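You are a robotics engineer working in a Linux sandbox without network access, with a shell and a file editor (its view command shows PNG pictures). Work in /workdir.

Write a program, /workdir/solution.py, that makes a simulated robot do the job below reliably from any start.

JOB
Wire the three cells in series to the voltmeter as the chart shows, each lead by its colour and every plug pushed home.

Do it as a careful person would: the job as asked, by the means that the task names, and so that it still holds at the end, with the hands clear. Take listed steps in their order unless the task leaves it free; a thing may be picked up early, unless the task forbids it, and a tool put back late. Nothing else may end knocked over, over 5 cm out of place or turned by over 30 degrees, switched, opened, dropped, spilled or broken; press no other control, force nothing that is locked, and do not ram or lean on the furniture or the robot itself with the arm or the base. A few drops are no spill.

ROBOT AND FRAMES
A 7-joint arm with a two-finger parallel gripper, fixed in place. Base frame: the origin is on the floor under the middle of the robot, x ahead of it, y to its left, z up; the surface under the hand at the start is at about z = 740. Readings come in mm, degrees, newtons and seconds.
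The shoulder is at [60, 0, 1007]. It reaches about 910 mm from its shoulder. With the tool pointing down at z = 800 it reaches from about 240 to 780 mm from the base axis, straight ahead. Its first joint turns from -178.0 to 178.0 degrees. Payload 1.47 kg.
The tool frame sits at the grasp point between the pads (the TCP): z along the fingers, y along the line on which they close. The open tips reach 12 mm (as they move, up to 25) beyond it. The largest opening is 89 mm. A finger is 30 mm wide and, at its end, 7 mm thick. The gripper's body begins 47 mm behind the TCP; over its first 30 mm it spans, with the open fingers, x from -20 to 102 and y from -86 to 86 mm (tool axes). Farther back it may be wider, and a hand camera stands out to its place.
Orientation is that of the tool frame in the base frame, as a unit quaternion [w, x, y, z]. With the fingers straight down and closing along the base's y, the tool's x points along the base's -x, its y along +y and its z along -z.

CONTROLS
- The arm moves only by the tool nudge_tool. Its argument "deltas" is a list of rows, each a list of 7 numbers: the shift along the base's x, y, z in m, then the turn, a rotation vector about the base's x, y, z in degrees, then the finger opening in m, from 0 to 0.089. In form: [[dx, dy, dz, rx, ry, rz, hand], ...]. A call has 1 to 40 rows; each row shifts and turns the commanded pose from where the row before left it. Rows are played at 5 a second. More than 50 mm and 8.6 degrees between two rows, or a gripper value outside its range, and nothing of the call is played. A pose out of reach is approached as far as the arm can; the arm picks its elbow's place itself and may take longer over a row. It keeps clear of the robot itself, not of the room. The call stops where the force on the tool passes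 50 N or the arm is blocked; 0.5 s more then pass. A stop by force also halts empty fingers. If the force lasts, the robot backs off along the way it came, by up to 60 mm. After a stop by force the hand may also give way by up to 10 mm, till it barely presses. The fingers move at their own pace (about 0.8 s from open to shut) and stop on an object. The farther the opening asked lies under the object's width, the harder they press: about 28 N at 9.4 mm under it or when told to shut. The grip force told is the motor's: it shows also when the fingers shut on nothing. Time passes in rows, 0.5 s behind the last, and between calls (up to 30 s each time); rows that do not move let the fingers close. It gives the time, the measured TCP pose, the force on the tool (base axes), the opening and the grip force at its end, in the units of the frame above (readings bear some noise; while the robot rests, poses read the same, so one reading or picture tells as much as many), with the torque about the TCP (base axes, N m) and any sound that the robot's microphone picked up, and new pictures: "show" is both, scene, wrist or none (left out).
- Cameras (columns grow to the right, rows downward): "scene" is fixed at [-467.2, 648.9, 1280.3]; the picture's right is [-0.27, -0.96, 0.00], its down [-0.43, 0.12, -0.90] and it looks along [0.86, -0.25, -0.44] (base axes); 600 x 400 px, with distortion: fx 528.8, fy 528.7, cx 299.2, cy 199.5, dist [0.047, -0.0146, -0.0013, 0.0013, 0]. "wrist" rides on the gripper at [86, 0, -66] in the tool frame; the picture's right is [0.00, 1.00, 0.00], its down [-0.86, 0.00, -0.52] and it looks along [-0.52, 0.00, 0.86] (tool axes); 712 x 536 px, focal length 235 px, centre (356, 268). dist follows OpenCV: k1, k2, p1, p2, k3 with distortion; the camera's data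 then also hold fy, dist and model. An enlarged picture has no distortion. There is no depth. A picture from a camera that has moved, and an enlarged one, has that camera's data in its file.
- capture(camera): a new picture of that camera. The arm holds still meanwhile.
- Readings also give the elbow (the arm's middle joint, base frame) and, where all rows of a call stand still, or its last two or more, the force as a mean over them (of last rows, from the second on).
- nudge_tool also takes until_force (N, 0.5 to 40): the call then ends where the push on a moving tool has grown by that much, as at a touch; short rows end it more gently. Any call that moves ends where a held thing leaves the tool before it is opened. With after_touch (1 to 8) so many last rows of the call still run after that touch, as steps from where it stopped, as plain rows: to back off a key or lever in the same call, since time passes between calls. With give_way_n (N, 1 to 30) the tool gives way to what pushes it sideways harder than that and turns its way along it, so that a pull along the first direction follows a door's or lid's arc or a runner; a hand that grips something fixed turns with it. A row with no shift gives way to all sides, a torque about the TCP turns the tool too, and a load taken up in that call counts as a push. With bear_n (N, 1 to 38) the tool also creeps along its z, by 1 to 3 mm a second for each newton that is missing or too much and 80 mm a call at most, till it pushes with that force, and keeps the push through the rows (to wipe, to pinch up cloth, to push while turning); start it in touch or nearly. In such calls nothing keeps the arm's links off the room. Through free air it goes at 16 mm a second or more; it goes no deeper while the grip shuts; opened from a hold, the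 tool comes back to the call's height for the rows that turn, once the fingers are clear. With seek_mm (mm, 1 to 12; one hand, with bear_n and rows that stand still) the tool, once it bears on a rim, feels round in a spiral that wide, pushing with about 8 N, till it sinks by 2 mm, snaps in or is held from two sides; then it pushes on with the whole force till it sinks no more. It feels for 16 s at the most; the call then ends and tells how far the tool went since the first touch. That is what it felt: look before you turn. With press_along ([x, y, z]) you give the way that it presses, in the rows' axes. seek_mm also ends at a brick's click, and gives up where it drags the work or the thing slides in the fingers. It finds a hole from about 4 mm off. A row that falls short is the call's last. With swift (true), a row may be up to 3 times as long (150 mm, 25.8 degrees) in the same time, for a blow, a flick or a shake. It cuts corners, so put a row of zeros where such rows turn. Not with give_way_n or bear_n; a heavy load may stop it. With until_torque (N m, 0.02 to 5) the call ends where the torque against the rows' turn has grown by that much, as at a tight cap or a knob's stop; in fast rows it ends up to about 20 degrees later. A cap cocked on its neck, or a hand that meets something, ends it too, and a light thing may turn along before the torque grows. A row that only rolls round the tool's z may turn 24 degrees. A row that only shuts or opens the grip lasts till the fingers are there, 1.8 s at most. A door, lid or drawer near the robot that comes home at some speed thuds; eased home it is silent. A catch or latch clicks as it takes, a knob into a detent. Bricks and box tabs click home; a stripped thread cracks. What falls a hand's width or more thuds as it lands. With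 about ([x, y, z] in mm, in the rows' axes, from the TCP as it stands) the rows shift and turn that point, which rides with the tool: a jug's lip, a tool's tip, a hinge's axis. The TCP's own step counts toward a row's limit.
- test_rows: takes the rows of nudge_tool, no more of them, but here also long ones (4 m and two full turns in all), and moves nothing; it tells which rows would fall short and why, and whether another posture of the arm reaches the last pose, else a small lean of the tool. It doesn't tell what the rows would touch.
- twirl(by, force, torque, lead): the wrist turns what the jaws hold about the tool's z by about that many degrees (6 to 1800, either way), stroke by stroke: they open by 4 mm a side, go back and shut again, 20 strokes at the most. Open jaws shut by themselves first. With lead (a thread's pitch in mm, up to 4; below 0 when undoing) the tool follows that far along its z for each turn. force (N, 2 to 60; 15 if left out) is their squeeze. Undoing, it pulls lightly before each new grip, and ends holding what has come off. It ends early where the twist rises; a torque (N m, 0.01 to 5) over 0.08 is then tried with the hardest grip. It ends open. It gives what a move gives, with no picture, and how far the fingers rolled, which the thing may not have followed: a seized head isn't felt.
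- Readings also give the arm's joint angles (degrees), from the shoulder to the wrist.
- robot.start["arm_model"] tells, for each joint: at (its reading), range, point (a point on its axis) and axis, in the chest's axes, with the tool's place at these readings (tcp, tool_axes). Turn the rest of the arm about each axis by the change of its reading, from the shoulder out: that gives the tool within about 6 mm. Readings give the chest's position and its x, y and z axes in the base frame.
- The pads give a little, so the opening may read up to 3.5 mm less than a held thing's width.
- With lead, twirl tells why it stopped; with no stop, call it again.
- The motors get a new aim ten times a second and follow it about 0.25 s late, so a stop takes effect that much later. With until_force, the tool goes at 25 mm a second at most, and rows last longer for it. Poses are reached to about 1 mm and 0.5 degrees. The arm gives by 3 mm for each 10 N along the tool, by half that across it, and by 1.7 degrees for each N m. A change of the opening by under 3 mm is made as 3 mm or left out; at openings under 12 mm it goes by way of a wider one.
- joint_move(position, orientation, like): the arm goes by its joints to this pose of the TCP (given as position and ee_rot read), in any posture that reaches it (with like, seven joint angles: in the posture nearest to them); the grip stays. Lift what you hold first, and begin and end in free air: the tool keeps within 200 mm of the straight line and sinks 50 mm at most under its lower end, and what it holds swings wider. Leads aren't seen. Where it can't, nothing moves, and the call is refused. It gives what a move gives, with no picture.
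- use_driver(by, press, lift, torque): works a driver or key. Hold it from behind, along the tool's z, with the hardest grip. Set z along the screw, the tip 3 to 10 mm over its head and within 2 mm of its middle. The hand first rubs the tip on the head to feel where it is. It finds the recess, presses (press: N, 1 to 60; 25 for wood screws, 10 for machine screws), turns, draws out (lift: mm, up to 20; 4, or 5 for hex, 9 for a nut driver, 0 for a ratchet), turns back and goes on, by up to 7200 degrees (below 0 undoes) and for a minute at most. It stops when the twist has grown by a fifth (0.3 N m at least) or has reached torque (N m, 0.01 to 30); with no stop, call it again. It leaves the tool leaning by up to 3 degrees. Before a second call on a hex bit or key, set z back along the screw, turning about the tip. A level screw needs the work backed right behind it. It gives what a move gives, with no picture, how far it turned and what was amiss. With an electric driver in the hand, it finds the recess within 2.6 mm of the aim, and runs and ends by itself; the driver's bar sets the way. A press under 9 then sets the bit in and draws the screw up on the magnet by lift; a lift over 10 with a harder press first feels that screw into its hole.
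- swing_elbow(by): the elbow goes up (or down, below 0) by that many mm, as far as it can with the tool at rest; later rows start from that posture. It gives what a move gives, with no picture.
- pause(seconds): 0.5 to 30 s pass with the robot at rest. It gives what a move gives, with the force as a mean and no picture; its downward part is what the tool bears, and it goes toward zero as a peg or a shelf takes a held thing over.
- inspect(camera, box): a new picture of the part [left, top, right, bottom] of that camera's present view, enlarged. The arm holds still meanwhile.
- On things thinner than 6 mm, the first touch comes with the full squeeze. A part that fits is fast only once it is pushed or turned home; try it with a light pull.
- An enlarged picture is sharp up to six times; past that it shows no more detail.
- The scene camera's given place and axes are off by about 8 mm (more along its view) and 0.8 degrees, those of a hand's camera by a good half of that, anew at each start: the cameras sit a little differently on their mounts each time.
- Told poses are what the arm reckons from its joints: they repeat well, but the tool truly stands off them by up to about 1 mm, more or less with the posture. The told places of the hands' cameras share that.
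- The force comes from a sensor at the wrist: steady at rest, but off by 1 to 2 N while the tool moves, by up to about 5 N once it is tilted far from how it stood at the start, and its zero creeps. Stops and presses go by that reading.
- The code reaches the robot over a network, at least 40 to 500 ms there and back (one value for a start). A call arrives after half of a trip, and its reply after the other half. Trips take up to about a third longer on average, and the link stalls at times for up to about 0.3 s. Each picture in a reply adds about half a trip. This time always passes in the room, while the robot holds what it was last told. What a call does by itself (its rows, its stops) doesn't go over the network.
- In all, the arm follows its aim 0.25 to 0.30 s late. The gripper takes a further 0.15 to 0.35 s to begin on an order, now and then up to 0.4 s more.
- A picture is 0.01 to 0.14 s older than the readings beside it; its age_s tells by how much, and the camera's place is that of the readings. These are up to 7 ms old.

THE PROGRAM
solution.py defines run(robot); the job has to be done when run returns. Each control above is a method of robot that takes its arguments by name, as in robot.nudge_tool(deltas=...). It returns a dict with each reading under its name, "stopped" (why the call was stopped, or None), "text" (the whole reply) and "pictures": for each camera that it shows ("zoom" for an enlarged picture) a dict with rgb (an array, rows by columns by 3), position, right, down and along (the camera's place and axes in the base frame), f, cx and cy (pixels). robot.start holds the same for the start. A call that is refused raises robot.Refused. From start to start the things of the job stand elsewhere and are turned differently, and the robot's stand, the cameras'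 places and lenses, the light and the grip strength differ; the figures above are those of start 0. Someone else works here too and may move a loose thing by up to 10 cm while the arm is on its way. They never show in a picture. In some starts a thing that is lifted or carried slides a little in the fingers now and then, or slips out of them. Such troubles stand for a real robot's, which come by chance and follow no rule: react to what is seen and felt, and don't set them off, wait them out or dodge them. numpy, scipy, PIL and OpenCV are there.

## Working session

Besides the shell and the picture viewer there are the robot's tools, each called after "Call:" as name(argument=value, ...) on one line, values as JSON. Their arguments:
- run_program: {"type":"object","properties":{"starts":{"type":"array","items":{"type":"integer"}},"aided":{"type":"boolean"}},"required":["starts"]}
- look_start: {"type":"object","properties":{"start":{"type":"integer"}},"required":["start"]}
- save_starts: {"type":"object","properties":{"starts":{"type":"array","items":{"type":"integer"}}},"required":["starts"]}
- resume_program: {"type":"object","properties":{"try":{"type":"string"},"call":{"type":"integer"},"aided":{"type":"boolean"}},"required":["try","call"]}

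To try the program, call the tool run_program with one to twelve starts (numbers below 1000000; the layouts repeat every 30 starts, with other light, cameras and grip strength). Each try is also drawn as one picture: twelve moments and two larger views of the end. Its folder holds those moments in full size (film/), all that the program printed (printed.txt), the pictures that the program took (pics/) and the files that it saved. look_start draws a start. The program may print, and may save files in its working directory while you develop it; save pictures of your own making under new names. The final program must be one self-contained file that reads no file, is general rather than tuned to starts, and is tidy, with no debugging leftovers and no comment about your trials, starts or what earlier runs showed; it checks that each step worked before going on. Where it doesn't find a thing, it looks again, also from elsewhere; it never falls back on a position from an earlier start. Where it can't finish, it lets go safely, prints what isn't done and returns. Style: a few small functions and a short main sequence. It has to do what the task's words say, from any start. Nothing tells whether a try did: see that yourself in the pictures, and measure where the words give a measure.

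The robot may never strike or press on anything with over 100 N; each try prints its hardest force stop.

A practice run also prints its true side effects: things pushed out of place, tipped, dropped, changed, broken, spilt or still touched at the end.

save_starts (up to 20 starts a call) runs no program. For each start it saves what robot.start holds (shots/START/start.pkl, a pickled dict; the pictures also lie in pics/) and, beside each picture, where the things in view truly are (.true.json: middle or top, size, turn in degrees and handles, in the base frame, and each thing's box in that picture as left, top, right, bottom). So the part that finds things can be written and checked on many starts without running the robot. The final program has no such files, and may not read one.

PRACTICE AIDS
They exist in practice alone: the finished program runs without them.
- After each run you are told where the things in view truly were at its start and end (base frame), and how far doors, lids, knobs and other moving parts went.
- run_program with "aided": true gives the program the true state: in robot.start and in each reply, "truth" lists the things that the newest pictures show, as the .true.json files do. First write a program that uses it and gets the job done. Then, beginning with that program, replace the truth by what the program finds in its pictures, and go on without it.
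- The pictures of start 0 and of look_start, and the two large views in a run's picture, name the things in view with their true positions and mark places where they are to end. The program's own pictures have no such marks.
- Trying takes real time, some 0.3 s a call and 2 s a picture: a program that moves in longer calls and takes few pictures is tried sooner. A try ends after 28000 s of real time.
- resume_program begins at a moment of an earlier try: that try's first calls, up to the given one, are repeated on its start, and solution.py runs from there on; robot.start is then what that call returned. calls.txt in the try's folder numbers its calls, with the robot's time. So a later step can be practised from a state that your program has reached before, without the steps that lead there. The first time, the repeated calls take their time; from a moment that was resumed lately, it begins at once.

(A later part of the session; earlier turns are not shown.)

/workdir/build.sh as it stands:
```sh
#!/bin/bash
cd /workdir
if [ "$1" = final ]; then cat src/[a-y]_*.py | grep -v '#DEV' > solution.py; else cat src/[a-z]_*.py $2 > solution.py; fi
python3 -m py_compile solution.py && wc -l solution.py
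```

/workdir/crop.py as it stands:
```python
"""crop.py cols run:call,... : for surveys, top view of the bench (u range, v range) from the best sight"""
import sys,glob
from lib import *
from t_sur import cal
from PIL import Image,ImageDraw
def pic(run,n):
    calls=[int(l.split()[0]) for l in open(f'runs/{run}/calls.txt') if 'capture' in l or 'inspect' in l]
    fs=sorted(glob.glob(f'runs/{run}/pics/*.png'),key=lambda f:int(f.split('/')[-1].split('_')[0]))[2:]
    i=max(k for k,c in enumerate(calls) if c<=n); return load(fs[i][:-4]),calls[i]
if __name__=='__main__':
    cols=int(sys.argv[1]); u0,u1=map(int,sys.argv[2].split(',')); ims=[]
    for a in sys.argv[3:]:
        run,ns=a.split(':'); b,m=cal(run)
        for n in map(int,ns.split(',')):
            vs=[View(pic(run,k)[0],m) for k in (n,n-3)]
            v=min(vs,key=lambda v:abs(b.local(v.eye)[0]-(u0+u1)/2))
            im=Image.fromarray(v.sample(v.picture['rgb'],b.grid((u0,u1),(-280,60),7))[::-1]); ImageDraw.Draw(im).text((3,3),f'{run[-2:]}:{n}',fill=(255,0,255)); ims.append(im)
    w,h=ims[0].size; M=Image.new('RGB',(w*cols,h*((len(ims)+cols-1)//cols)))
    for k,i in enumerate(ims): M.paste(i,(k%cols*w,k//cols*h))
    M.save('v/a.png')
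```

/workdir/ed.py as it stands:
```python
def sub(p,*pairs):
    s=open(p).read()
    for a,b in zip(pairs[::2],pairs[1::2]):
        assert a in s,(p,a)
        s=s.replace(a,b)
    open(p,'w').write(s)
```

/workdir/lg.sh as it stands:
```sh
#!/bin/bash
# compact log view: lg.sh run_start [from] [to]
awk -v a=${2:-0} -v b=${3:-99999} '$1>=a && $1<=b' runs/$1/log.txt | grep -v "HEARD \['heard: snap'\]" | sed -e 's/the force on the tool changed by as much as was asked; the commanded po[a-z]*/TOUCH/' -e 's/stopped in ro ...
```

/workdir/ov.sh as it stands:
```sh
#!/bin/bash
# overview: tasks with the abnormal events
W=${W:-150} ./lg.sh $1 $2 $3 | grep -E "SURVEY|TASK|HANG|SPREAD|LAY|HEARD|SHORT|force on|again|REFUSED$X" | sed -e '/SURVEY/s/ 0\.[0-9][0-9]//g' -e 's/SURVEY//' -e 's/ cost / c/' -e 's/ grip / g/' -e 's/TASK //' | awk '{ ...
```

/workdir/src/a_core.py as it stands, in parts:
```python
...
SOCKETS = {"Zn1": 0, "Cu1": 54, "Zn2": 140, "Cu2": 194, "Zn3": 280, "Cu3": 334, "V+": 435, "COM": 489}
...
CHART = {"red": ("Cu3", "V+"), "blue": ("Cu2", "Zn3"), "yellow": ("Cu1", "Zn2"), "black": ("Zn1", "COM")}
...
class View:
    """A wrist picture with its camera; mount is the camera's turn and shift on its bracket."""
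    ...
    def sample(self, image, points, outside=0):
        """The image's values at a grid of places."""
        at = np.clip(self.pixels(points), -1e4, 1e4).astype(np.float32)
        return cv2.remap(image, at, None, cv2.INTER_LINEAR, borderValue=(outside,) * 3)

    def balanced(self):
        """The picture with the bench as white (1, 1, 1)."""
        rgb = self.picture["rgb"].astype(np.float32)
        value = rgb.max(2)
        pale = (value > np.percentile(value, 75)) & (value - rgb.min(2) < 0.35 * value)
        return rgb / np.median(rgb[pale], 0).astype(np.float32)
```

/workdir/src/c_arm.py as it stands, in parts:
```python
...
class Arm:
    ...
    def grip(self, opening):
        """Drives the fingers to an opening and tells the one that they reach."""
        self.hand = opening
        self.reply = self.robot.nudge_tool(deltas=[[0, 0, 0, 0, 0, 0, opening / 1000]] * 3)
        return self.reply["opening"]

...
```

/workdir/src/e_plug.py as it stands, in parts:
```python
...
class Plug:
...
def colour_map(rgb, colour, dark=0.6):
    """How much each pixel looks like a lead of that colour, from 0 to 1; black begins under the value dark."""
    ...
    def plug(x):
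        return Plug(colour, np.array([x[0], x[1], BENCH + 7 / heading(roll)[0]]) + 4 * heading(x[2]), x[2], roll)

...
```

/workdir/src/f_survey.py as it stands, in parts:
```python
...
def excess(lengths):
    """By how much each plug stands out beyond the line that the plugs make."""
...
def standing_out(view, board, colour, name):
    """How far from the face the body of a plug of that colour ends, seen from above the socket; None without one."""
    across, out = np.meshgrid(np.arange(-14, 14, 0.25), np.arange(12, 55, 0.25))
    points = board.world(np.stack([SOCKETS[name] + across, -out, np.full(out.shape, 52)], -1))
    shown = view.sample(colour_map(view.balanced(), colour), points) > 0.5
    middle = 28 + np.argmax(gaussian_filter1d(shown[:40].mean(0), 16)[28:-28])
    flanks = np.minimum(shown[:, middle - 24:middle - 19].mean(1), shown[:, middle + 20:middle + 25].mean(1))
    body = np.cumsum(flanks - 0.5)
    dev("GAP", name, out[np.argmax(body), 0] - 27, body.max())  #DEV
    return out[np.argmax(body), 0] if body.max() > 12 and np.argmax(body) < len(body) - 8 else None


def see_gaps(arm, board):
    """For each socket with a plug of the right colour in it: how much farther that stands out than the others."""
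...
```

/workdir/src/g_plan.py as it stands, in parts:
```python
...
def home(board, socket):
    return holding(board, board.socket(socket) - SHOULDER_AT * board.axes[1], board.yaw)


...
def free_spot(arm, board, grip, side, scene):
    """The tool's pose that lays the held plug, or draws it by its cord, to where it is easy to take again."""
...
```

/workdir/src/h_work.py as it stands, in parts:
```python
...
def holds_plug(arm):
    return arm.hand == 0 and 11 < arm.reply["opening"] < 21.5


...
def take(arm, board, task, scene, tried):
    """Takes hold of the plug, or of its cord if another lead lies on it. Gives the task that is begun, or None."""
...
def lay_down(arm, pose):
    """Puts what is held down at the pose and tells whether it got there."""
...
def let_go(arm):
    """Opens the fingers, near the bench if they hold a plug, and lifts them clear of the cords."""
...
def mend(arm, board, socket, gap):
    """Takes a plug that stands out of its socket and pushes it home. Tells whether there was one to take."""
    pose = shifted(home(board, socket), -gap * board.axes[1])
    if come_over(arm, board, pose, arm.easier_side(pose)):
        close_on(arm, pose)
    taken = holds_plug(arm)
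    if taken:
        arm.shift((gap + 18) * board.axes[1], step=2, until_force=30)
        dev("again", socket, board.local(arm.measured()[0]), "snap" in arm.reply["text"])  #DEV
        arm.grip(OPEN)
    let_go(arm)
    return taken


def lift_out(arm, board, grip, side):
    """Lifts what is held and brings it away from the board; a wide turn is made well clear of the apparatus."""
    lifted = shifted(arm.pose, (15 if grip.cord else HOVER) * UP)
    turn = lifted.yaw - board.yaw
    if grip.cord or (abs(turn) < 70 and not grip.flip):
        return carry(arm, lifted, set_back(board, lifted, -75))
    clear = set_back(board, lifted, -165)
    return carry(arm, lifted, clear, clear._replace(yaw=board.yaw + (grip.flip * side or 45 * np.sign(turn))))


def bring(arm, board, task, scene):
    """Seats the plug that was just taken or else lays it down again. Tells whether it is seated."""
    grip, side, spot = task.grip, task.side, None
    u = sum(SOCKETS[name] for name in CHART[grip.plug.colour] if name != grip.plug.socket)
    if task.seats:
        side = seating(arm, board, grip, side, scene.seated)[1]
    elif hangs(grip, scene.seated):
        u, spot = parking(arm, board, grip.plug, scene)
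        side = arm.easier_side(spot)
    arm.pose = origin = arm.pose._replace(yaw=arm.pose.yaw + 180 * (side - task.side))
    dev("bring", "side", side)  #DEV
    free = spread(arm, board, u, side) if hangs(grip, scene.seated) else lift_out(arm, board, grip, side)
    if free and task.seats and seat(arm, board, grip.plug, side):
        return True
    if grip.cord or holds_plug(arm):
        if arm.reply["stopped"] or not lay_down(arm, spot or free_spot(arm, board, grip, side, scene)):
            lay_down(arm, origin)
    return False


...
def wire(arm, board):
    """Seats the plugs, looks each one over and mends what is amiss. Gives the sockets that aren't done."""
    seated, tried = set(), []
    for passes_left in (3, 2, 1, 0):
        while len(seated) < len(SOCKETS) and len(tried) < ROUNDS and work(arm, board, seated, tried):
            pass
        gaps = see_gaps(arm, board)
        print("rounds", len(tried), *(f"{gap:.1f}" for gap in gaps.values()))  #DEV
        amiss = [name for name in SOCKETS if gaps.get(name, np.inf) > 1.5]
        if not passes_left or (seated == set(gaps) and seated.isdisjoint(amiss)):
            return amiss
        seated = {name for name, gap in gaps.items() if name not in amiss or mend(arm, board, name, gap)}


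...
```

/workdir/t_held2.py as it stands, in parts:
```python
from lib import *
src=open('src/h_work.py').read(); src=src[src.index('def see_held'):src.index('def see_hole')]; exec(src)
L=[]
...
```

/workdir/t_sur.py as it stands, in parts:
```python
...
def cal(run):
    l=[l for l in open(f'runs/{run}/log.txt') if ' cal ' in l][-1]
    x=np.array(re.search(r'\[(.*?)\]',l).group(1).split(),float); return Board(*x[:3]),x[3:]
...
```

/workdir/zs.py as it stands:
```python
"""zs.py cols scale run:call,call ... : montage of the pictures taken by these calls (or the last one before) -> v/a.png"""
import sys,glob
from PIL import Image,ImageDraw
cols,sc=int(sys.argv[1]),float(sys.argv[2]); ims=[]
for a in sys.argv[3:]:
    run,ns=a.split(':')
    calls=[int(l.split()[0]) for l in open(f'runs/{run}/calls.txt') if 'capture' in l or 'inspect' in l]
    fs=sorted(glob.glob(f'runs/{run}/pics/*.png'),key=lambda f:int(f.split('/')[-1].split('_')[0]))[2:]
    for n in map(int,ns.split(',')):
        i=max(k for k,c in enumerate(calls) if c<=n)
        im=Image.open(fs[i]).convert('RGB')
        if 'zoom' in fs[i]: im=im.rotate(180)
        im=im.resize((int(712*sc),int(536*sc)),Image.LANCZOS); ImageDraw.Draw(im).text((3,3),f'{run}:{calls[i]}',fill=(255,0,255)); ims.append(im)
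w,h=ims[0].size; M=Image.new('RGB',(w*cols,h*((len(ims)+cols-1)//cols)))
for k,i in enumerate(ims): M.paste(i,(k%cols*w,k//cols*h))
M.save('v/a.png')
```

```bash
cd /workdir && python3 - <<'EOF'
from ed import sub
sub('src/f_survey.py','''    shown = view.sample(colour_map(view.balanced(), colour), points) > 0.5
    middle = 28 + np.argmax(gaussian_filter1d(shown[:40].mean(0), 16)[28:-28])
    flanks = np.minimum(shown[:, middle - 24:middle - 19].mean(1), shown[:, middle + 20:middle + 25].mean(1))
    body = np.cumsum(flanks - 0.5)
''','''    shown = np.float32(view.sample(colour_map(view.balanced(), colour, 0.55), points) > 0.5)
    bands = cv2.blur(cv2.morphologyEx(shown, cv2.MORPH_CLOSE, np.ones((1, 13))), (5, 1))  # closed over highlights
    flanks = np.minimum(bands[:, 6:62], bands[:, 50:106])  # 11 mm apart, for each place of the plug's middle
    body = max(np.cumsum(flanks - 0.5, 0).T, key=np.max)
''')
sub('src/h_work.py','''    """Takes a plug that stands out of its socket and pushes it home. Tells whether there was one to take."""
''','''    """Feels for a plug that stands out of its socket by the gap and pushes it home. Tells whether there was one."""
''','''def lift_out(''','''def stuck(arm, board, socket):
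    """Whether a plug that has left the fingers sticks in its socket; if so, it is pushed home."""
    let_go(arm)
    gaps = see_gaps(arm, board)
    return socket in gaps and mend(arm, board, socket, gaps[socket])


def lift_out(''',
'''    if grip.cord or holds_plug(arm):
        if arm.reply["stopped"] or not lay_down(arm, spot or free_spot(arm, board, grip, side, scene)):
            lay_down(arm, origin)
    return False
''','''    if not (grip.cord or holds_plug(arm)):
        return task.seats and stuck(arm, board, grip.plug.socket)
    if arm.reply["stopped"] or not lay_down(arm, spot or free_spot(arm, board, grip, side, scene)):
        lay_down(arm, origin)
    return False
''',
'''        seated = {name for name, gap in gaps.items() if name not in amiss or mend(arm, board, name, gap)}
''','''        seated = {name for name in SOCKETS if name in seated | set(gaps)
                  and (name not in amiss or mend(arm, board, name, gaps.get(name, 0)))}
''')
EOF
cat > t_gap3.py <<'EOF'
from crop import *
names=list(SOCKETS); sets=[]
for f in sorted(glob.glob('runs/02[3-9]_*/log.txt')+glob.glob('runs/03[03679]_*/log.txt')):
    run=f.split('/')[1]; G=sorted({int(l.split()[0]) for l in open(f) if ' GAP ' in l})
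    sets+=[(run,run,G[i:i+4]) for i in range(0,len(G),4)]
sets+=[('038_start305','039_start305',c) for c in ((310,313,316,319),(498,501,504,507))]
good=[]
for run,ref,calls in sets:
    b,m=cal(ref); L={}
    for pair,n in zip(zip(names[::2],names[1::2]),calls):
        v=View(pic(run,n)[0],m); L.update({name:standing_out(v,b,c,name) for c in CHART for name in CHART[c] if name in pair})
    g=excess({k:x for k,x in L.items() if x}); a=np.array([g.get(k,np.nan) for k in names])
    if not (abs(a)<1.0).all(): print(run,calls[0],a.round(1))
    else: good.append(a)
print(len(sets),len(good),np.std(good,0),np.min(good),np.max(good))
EOF
python3 t_gap3.py
```

```text
027_start44 267 [-0.  -0.1  0.1  0.  -0.1  0.1 -0.   nan]
027_start63 371 [ 0.   0.1 -0.  -0.2  0.2  0.   nan  nan]
029_start109 428 [-0.5  2.5 -0.2 -0.5  0.   0.   0.   0. ]
029_start109 478 [ nan  0.   0.  -0.2  0.2  0.2  0.   0. ]
029_start109 701 [ nan -0.2  0.  -0.   0.1  0.1 -0.  -0.3]
030_start169 476 [ 0.   0.1  nan -0.  -0.   0.1  0.1 -0.1]
033_start229 292 [-0.2  0.   0.2 -6.2  0.   0.   0.2  0. ]
033_start229 304 [ 0.   0.2  0.  -6.2  0.   0.2  0.2  0. ]
110 102 [0.2  0.18 0.14 0.19 0.17 0.17 0.14 0.16] -0.9292753408417309 0.7693409742120344
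```

```bash
cd /workdir && python3 zs.py 2 0.5 027_start63:380 029_start109:428; ./ov.sh 027_start63 340 480 | cut -c1-130; ./build.sh dev
```

```text
354  HEARD ['heard: pop']
354  LAY [435. -117. 30.5] 0.00
364  HEARD ['heard: pop']
364  LAY [489. -117. 30.5] 0.00
386  again Cu3 [334.3 -27.2 69.1] False
400  4 5 bla(497,-103,24) red(446,-102,-4)
400  red [446. -102.] side 1 -> V+ seat c0.07 g0.00
414  LAY [400. -107. 30.5] 0.00
424  2 2 bla(495,-103,23) red(409,-95,1)
424  red [409. -95.] side 1 -> V+ seat c0.44 g0.36
449  2 1 bla(494,-103,23)
449  black [494. -103.] side 1 -> COM seat c2.64 g0.01
1321 solution.py
```

View /workdir/v/a.png

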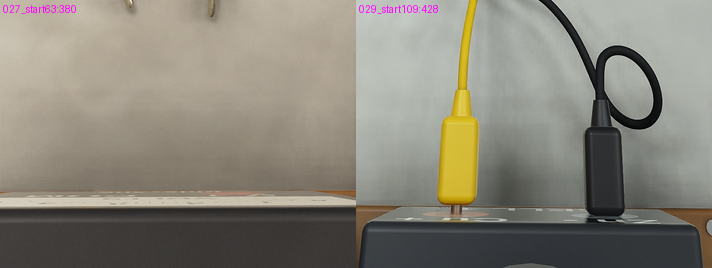

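```bash
cd /workdir && ./build.sh final && wc -l solution.py && grep -n -i "dev\b\|#DEV\|debug" solution.py | head; awk 'length>120' solution.py | wc -l; python3 -m pyflakes solution.py 2>&1 | head; python3 -c "import ast;ast.parse(open('solution.py').read())"; sed -n 1,330p solution.py
```

```text
1191 solution.py
1191 solution.py
0
python3.13: No module named pyflakes
"""Wires three cells in series to a voltmeter with four banana leads. Lengths in mm, angles in degrees."""
from collections import namedtuple
from itertools import product

import cv2
import numpy as np
from scipy.ndimage import gaussian_filter1d
from scipy.optimize import least_squares, minimize
from scipy.spatial.transform import Rotation
from scipy.stats import siegelslopes

UP = np.array([0.0, 0.0, 1.0])
BENCH = 740.0
SOCKET_Z = BENCH + 46
# Distance of each socket along the board from the first, as the chart orders them.
SOCKETS = {"Zn1": 0, "Cu1": 54, "Zn2": 140, "Cu2": 194, "Zn3": 280, "Cu3": 334, "V+": 435, "COM": 489}
# The chart's leads in the order of work: the short ones from right to left, then the long one round them all.
CHART = {"red": ("Cu3", "V+"), "blue": ("Cu2", "Zn3"), "yellow": ("Cu1", "Zn2"), "black": ("Zn1", "COM")}
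SHORT = ("red", "blue", "yellow")
TILT = 15.0  # the fingers lean forward so that the hand's body stays off the meter
HIGH = 270.0  # height of the tool at which the arm may swing over everything
OPEN = 26.0

Pose = namedtuple("Pose", "place yaw tilt")


def heading(yaw):
    return np.array([np.cos(np.radians(yaw)), np.sin(np.radians(yaw)), 0.0])


def wrap(angle):
    return (angle + 180) % 360 - 180


def tool_axes(yaw, tilt):
    """Fingers down and leaning forward by tilt, the camera behind them."""
    return Rotation.from_euler("ZY", [yaw, 180 - tilt], degrees=True).as_matrix()


class Board:
    """The row of sockets: u runs along it to the right, v into its face, h up from the bench."""

    def __init__(self, x, y, yaw):
        self.origin, self.yaw = np.array([x, y, BENCH]), yaw
        self.axes = np.array([heading(yaw - 90), heading(yaw), UP])

    def world(self, points):
        return self.origin + np.asarray(points, float) @ self.axes

    def local(self, points):
        return (np.asarray(points, float) - self.origin) @ self.axes.T

    def socket(self, name):
        return self.world([SOCKETS[name], 0, SOCKET_Z - BENCH])

    def grid(self, u_range, v_range, h):
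        return self.world(np.stack(np.meshgrid(np.arange(*u_range), np.arange(*v_range), h), -1)[:, :, 0])

    def pose(self, u, v, h, turn=0.0, tilt=TILT):
        return Pose(self.world([u, v, h]), self.yaw + turn, tilt)


class View:
    """A wrist picture with its camera; mount is the camera's turn and shift on its bracket."""

    def __init__(self, picture, mount=np.zeros(6)):
        self.picture = picture
        told = np.array([picture["right"], picture["down"], picture["along"]], float)
        self.axes = Rotation.from_rotvec(mount[:3], degrees=True).as_matrix() @ told
        self.eye = np.array(picture["position"], float) + mount[3:] @ told
        self.f, self.centre = picture["f"], np.array([picture["cx"], picture["cy"]]) - 0.5

    def pixels(self, points):
        q = (np.asarray(points, float) - self.eye) @ self.axes.T
        return self.centre + self.f * q[..., :2] / np.maximum(q[..., 2:], 1e-3)

    def shows(self, points):
        at = self.pixels(points)
        return bool(np.all((at >= 0) & (at < self.picture["rgb"].shape[1::-1])))

    def rays(self, pixels):
        q = (np.asarray(pixels, float) - self.centre) / self.f
        return q @ self.axes[:2] + self.axes[2]

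    def on_level(self, pixels, z):
        rays = self.rays(pixels)
        return self.eye + rays * (z - self.eye[2]) / rays[..., 2:]

    def sample(self, image, points, outside=0):
        """The image's values at a grid of places."""
        at = np.clip(self.pixels(points), -1e4, 1e4).astype(np.float32)
        return cv2.remap(image, at, None, cv2.INTER_LINEAR, borderValue=(outside,) * 3)

    def balanced(self):
        """The picture with the bench as white (1, 1, 1)."""
        rgb = self.picture["rgb"].astype(np.float32)
        value = rgb.max(2)
        pale = (value > np.percentile(value, 75)) & (value - rgb.min(2) < 0.35 * value)
        return rgb / np.median(rgb[pale], 0).astype(np.float32)


# ---- Spotting the board ----

def hues(rgb, low, high, saturation=0.45, value=0.25):
    hsv = cv2.cvtColor(rgb, cv2.COLOR_RGB2HSV)
    return ((hsv[..., 0] - low) % 360 < high - low) & (hsv[..., 1] > saturation) & (hsv[..., 2] > value)


def spot_board(view):
    """The board's rough pose from its coloured discs, dark boxes and blue jars, or None."""
    rgb = view.balanced()
    discs = hues(rgb, -10, 25, value=0.55)
    maps = [cv2.GaussianBlur(m.astype(np.float32), (0, 0), 1.5)
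            for m in (discs, rgb.max(2) < 0.5, hues(rgb, 195, 220), rgb.min(2) > 0.6)]
    marks = [[(SOCKETS[s], 0, 46) for s in ("Cu1", "Cu2", "Cu3", "V+")],
             [(u + du, 0, 46) for u in (0, 140, 280, 435) for du in (-20, 27, 74)],
             [(u, 25, 100) for u in (27, 167, 307)],
             [(u, -25, 0) for u in range(0, 500, 60)]]

    def score(pose):
        board = Board(*pose)
        return sum(w * view.sample(m, board.world(p)[None]).mean()
                   for w, m, p in zip((0.5, 0.2, 0.2, 0.1), maps, marks))

    _, _, stats, middles = cv2.connectedComponentsWithStats(discs.astype(np.uint8))
    places = view.on_level(middles[1:][stats[1:, 4] > 8], SOCKET_Z)
    guesses = []
    for a in places:
        for b in places:
            yaw = np.degrees(np.arctan2(*(b - a)[1::-1])) + 90
            if 80 < np.linalg.norm(b - a) < 400 and (a - view.eye) @ heading(yaw) > 0:
                guesses += [(*(a - SOCKETS[s] * heading(yaw - 90))[:2], yaw) for s in ("Cu1", "Cu2", "Cu3")]
    if not guesses:
        return None
    best = minimize(lambda p: -score(p), max(guesses, key=score), method="Nelder-Mead",
                    options={"initial_simplex": max(guesses, key=score) + np.vstack([np.zeros(3), np.diag([4, 4, 1])])})
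    return Board(*best.x) if -best.fun > 0.45 else None


# ---- Moving the arm ----

def shifted(pose, offset):
    return pose._replace(place=pose.place + offset)


def drawn_in(pose):
    """The pose brought toward the robot as far as the arm needs to reach it high over the bench."""
    level = pose.place * [1, 1, 0]
    return shifted(pose, level * min(640 / np.linalg.norm(level) - 1, 0))


def aloft(pose):
    return drawn_in(shifted(pose, (BENCH + HIGH - pose.place[2]) * UP))


class Arm:
    """Keeps the commanded pose. Its yaw isn't wrapped, as the wrist can't turn for ever."""

    def __init__(self, robot):
        self.robot, self.reply, self.mount = robot, robot.start, np.zeros(6)
        self.model = {key: np.array(value, float) for key, value in robot.start["arm_model"].items()}
        self.chest, self.hand = np.array(robot.start["chest position"]), robot.start["opening"]
        self.start = self.measured()
        self.take_measured(0.0)

    def measured(self):
        w, x, y, z = self.reply["ee_rot"]
        return np.array(self.reply["position"], float), Rotation.from_quat([x, y, z, w]).as_matrix()

    def take_measured(self, near_yaw):
        place, self.axes = self.measured()
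        yaw = np.degrees(np.arctan2(-self.axes[0, 1], self.axes[1, 1]))
        self.pose = Pose(place, near_yaw + wrap(yaw - near_yaw), np.degrees(np.arcsin(-self.axes[2, 0])))

    def bearing(self, place):
        x, y, _ = place - self.chest - self.model["point"][0]
        return np.degrees(np.arctan2(y, x))

    def tool_at(self, joints):
        turns = Rotation.from_rotvec(self.model["axis"] * (joints - self.model["at"])[:, None], degrees=True)
        place, axes = self.model["tcp"], self.model["tool_axes"].T
        for point, turn in zip(self.model["point"][::-1], turns.as_matrix()[::-1]):
            place, axes = point + turn @ (place - point), turn @ axes
        return self.chest + place, axes

    def posture(self, pose, side):
        """Joint angles for a pose with the wrist wound to one side (-1 or 1), and their strain (under 1 is easy)."""
        roll = 180 * side - pose.yaw + self.bearing(pose.place)
        if abs(roll) > 235:
            return None, np.inf
        wanted = tool_axes(pose.yaw, pose.tilt)

        def misfit(joints):
            place, axes = self.tool_at(joints)
            return [*(place - pose.place), *(200 * (axes - wanted).ravel()), joints[2] / 60, joints[4] / 60,
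                    max(joints[3] - 145, 0) / 12, max(abs(joints[6]) - 160, 0) / 8]

        guess = [self.bearing(pose.place), 20, 0, 100, 0, 80, np.clip(roll, -160, 160)]
        fit = least_squares(misfit, guess, method="lm", max_nfev=400, ftol=1e-3)
        return fit.x, np.linalg.norm(fit.fun)

    def eased(self, pose, side, roll=155, most=360):
        """The pose turned, by no more than most, till the wrist needn't roll any farther than roll."""
        wound = 180 * side - pose.yaw + self.bearing(pose.place)
        return pose._replace(yaw=pose.yaw + np.clip(wound - np.clip(wound, -roll, roll), -most, most))

    def easier_side(self, pose):
        return min((-1, 1), key=lambda side: self.posture(pose, side)[1])

    def swing(self, pose, side):
        """Goes by the joints to a pose high over the bench."""
        x, y, z, w = Rotation.from_matrix(tool_axes(pose.yaw, pose.tilt)).as_quat()
        try:
            self.reply = self.robot.joint_move(position=pose.place.tolist(), orientation=[w, x, y, z],
                                               like=self.posture(pose, side)[0].tolist())
        except self.robot.Refused:
            return False
        self.take_measured(pose.yaw)
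        return np.linalg.norm(self.pose.place - pose.place) < 5

    def steps(self, poses, step):
        """The way through the poses, cut into rows: for each its pose and the tool's axes."""
        last, way = self.pose, [(self.pose, self.axes)]
        for pose in poses:
            shift, yaw, tilt = (to - since for to, since in zip(pose, last))
            askew = Rotation.from_matrix(way[-1][1] @ tool_axes(last.yaw, last.tilt).T).as_rotvec(degrees=True)
            count = int(max(np.linalg.norm(shift) / step, (np.hypot(yaw, tilt) + np.linalg.norm(askew)) / 7)) + 1
            for part in np.arange(1, count + 1) / count:
                at = Pose(last.place + part * shift, last.yaw + part * yaw, last.tilt + part * tilt)
                way.append((at, Rotation.from_rotvec((1 - part) * askew, True).as_matrix() @ tool_axes(*at[1:])))
            last = pose
        return way

    def go(self, *poses, step=35, **options):
        """Moves through the poses and tells whether it got there."""
        way = self.steps(poses, step)
        for first in range(0, len(way) - 1, 40):
            leg = way[first:first + 41]
            rows = [[*(to.place - at.place) / 1000, *Rotation.from_matrix(b @ a.T).as_rotvec(True), self.hand / 1000]
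                    for (at, a), (to, b) in zip(leg, leg[1:])]
            self.reply = self.robot.nudge_tool(deltas=rows, **options)
            (place, axes), (self.pose, self.axes) = self.measured(), leg[-1]
            short = np.linalg.norm(place - self.pose.place) > 4 + 0.4 * self.force()
            if self.reply["stopped"] or short or np.abs(axes - self.axes).max() > 0.06:
                self.take_measured(leg[len(leg) // 2][0].yaw)
                return False
        return True

    def shift(self, offset, **options):
        return self.go(shifted(self.pose, offset), **options)

    def rise(self, **options):
        """Goes up to where the arm may swing, straight up at first."""
        height = self.pose.place[2] - BENCH
        return height > HIGH - 10 or self.go(shifted(self.pose, max(120 - height, 0) * UP), aloft(self.pose), **options)

    def force(self):
        return np.linalg.norm(self.reply["wrist_force"])

    def grip(self, opening):
        """Drives the fingers to an opening and tells the one that they reach."""
        self.hand = opening
        self.reply = self.robot.nudge_tool(deltas=[[0, 0, 0, 0, 0, 0, opening / 1000]] * 3)
        return self.reply["opening"]

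    def settle(self):
        self.reply = self.robot.pause(seconds=0.5)

    def look(self):
        self.settle()
        return View(self.robot.capture(camera="wrist")["pictures"]["wrist"], self.mount)

    def zoom(self, place, radius):
        """An enlarged picture of what lies within the radius of a place."""
        self.settle()
        tcp, axes = self.measured()
        start = self.robot.start["pictures"]["wrist"]
        seen_at_start = self.start[0] + self.start[1] @ axes.T @ (place - tcp)
        view = View(start, self.mount)
        size = np.array(start["rgb"].shape[1::-1])
        half = size * np.clip(radius * view.f / ((seen_at_start - view.eye) @ view.axes[2]) / size[1], 1 / 12, 0.5)
        middle = np.clip(view.pixels(seen_at_start), half, size - half)
        box = [int(edge) for edge in (*(middle - half), *(middle + half))]
        return View(self.robot.inspect(camera="wrist", box=box)["pictures"]["zoom"], self.mount)


# ---- Measuring the board and the camera ----

def face_patch(view, image, board, name, half, scale):
    """The face round a socket as seen square on, with scale pixels to the mm."""
    steps = np.arange(-half * scale, half * scale + 1) / scale
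    du, dh = np.meshgrid(steps, steps)
    return view.sample(image, board.socket(name) + du[..., None] * board.axes[0] + dh[..., None] * UP)


def best_match(patch, template, scale):
    """Offset in mm of the template's best place from the patch's middle, and how well it fits."""
    fit = cv2.matchTemplate(patch, template, cv2.TM_CCOEFF_NORMED)
    row, col = np.unravel_index(np.argmax(fit[1:-1, 1:-1]), (fit.shape[0] - 2, fit.shape[1] - 2))
    near = fit[row:row + 3, col:col + 3]
    fine = [0.5 * (a - c) / min(a - 2 * b + c, -1e-9) for a, b, c in (near[1], near[:, 1])]
    return (np.array([col, row]) + 1 + np.clip(fine, -1, 1) - (fit.shape[0] - 1) / 2) / scale, near[1, 1]


def rings(radii, values, half, scale):
    steps = np.arange(-half * scale, half * scale + 1) / scale
    return np.interp(np.hypot(*np.meshgrid(steps, steps)), radii, values).astype(np.float32)


def see_discs(view, board):
    """Pixels of the middles of the socket discs that are in plain view."""
    value, found = view.balanced().max(2), {}
    template = rings([2, 3, 11.3, 12.7], [0.3, 1, 1, 0], 14, 2)
    for name in list(SOCKETS)[:-1]:
        if view.shows(board.socket(name) + np.outer([-30, 30], board.axes[0])):
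            (du, dh), fit = best_match(face_patch(view, value, board, name, 30, 2), template, 2)
            if fit > 0.88:
                found[name] = view.pixels(board.socket(name) + du * board.axes[0] + dh * UP)
    return found


def see_fingers(arm):
    """The point between the fingertips, a picture of it and the pixel column at which it shows."""
    view = arm.zoom(arm.pose.place + 24 * arm.axes[:, 2], 38)
    tcp, axes = arm.measured()
    middle = tcp + 24 * axes[:, 2]
    x, y = np.arange(-8.0, 9), np.arange(-32, 32, 0.1)
    points = middle + x[:, None, None] * axes[:, 0] + y[:, None] * axes[:, 1]
    dark = (view.sample(view.balanced().max(2), points) < 0.4).mean(0)
    slope = np.gradient(gaussian_filter1d(dark, 4))
```

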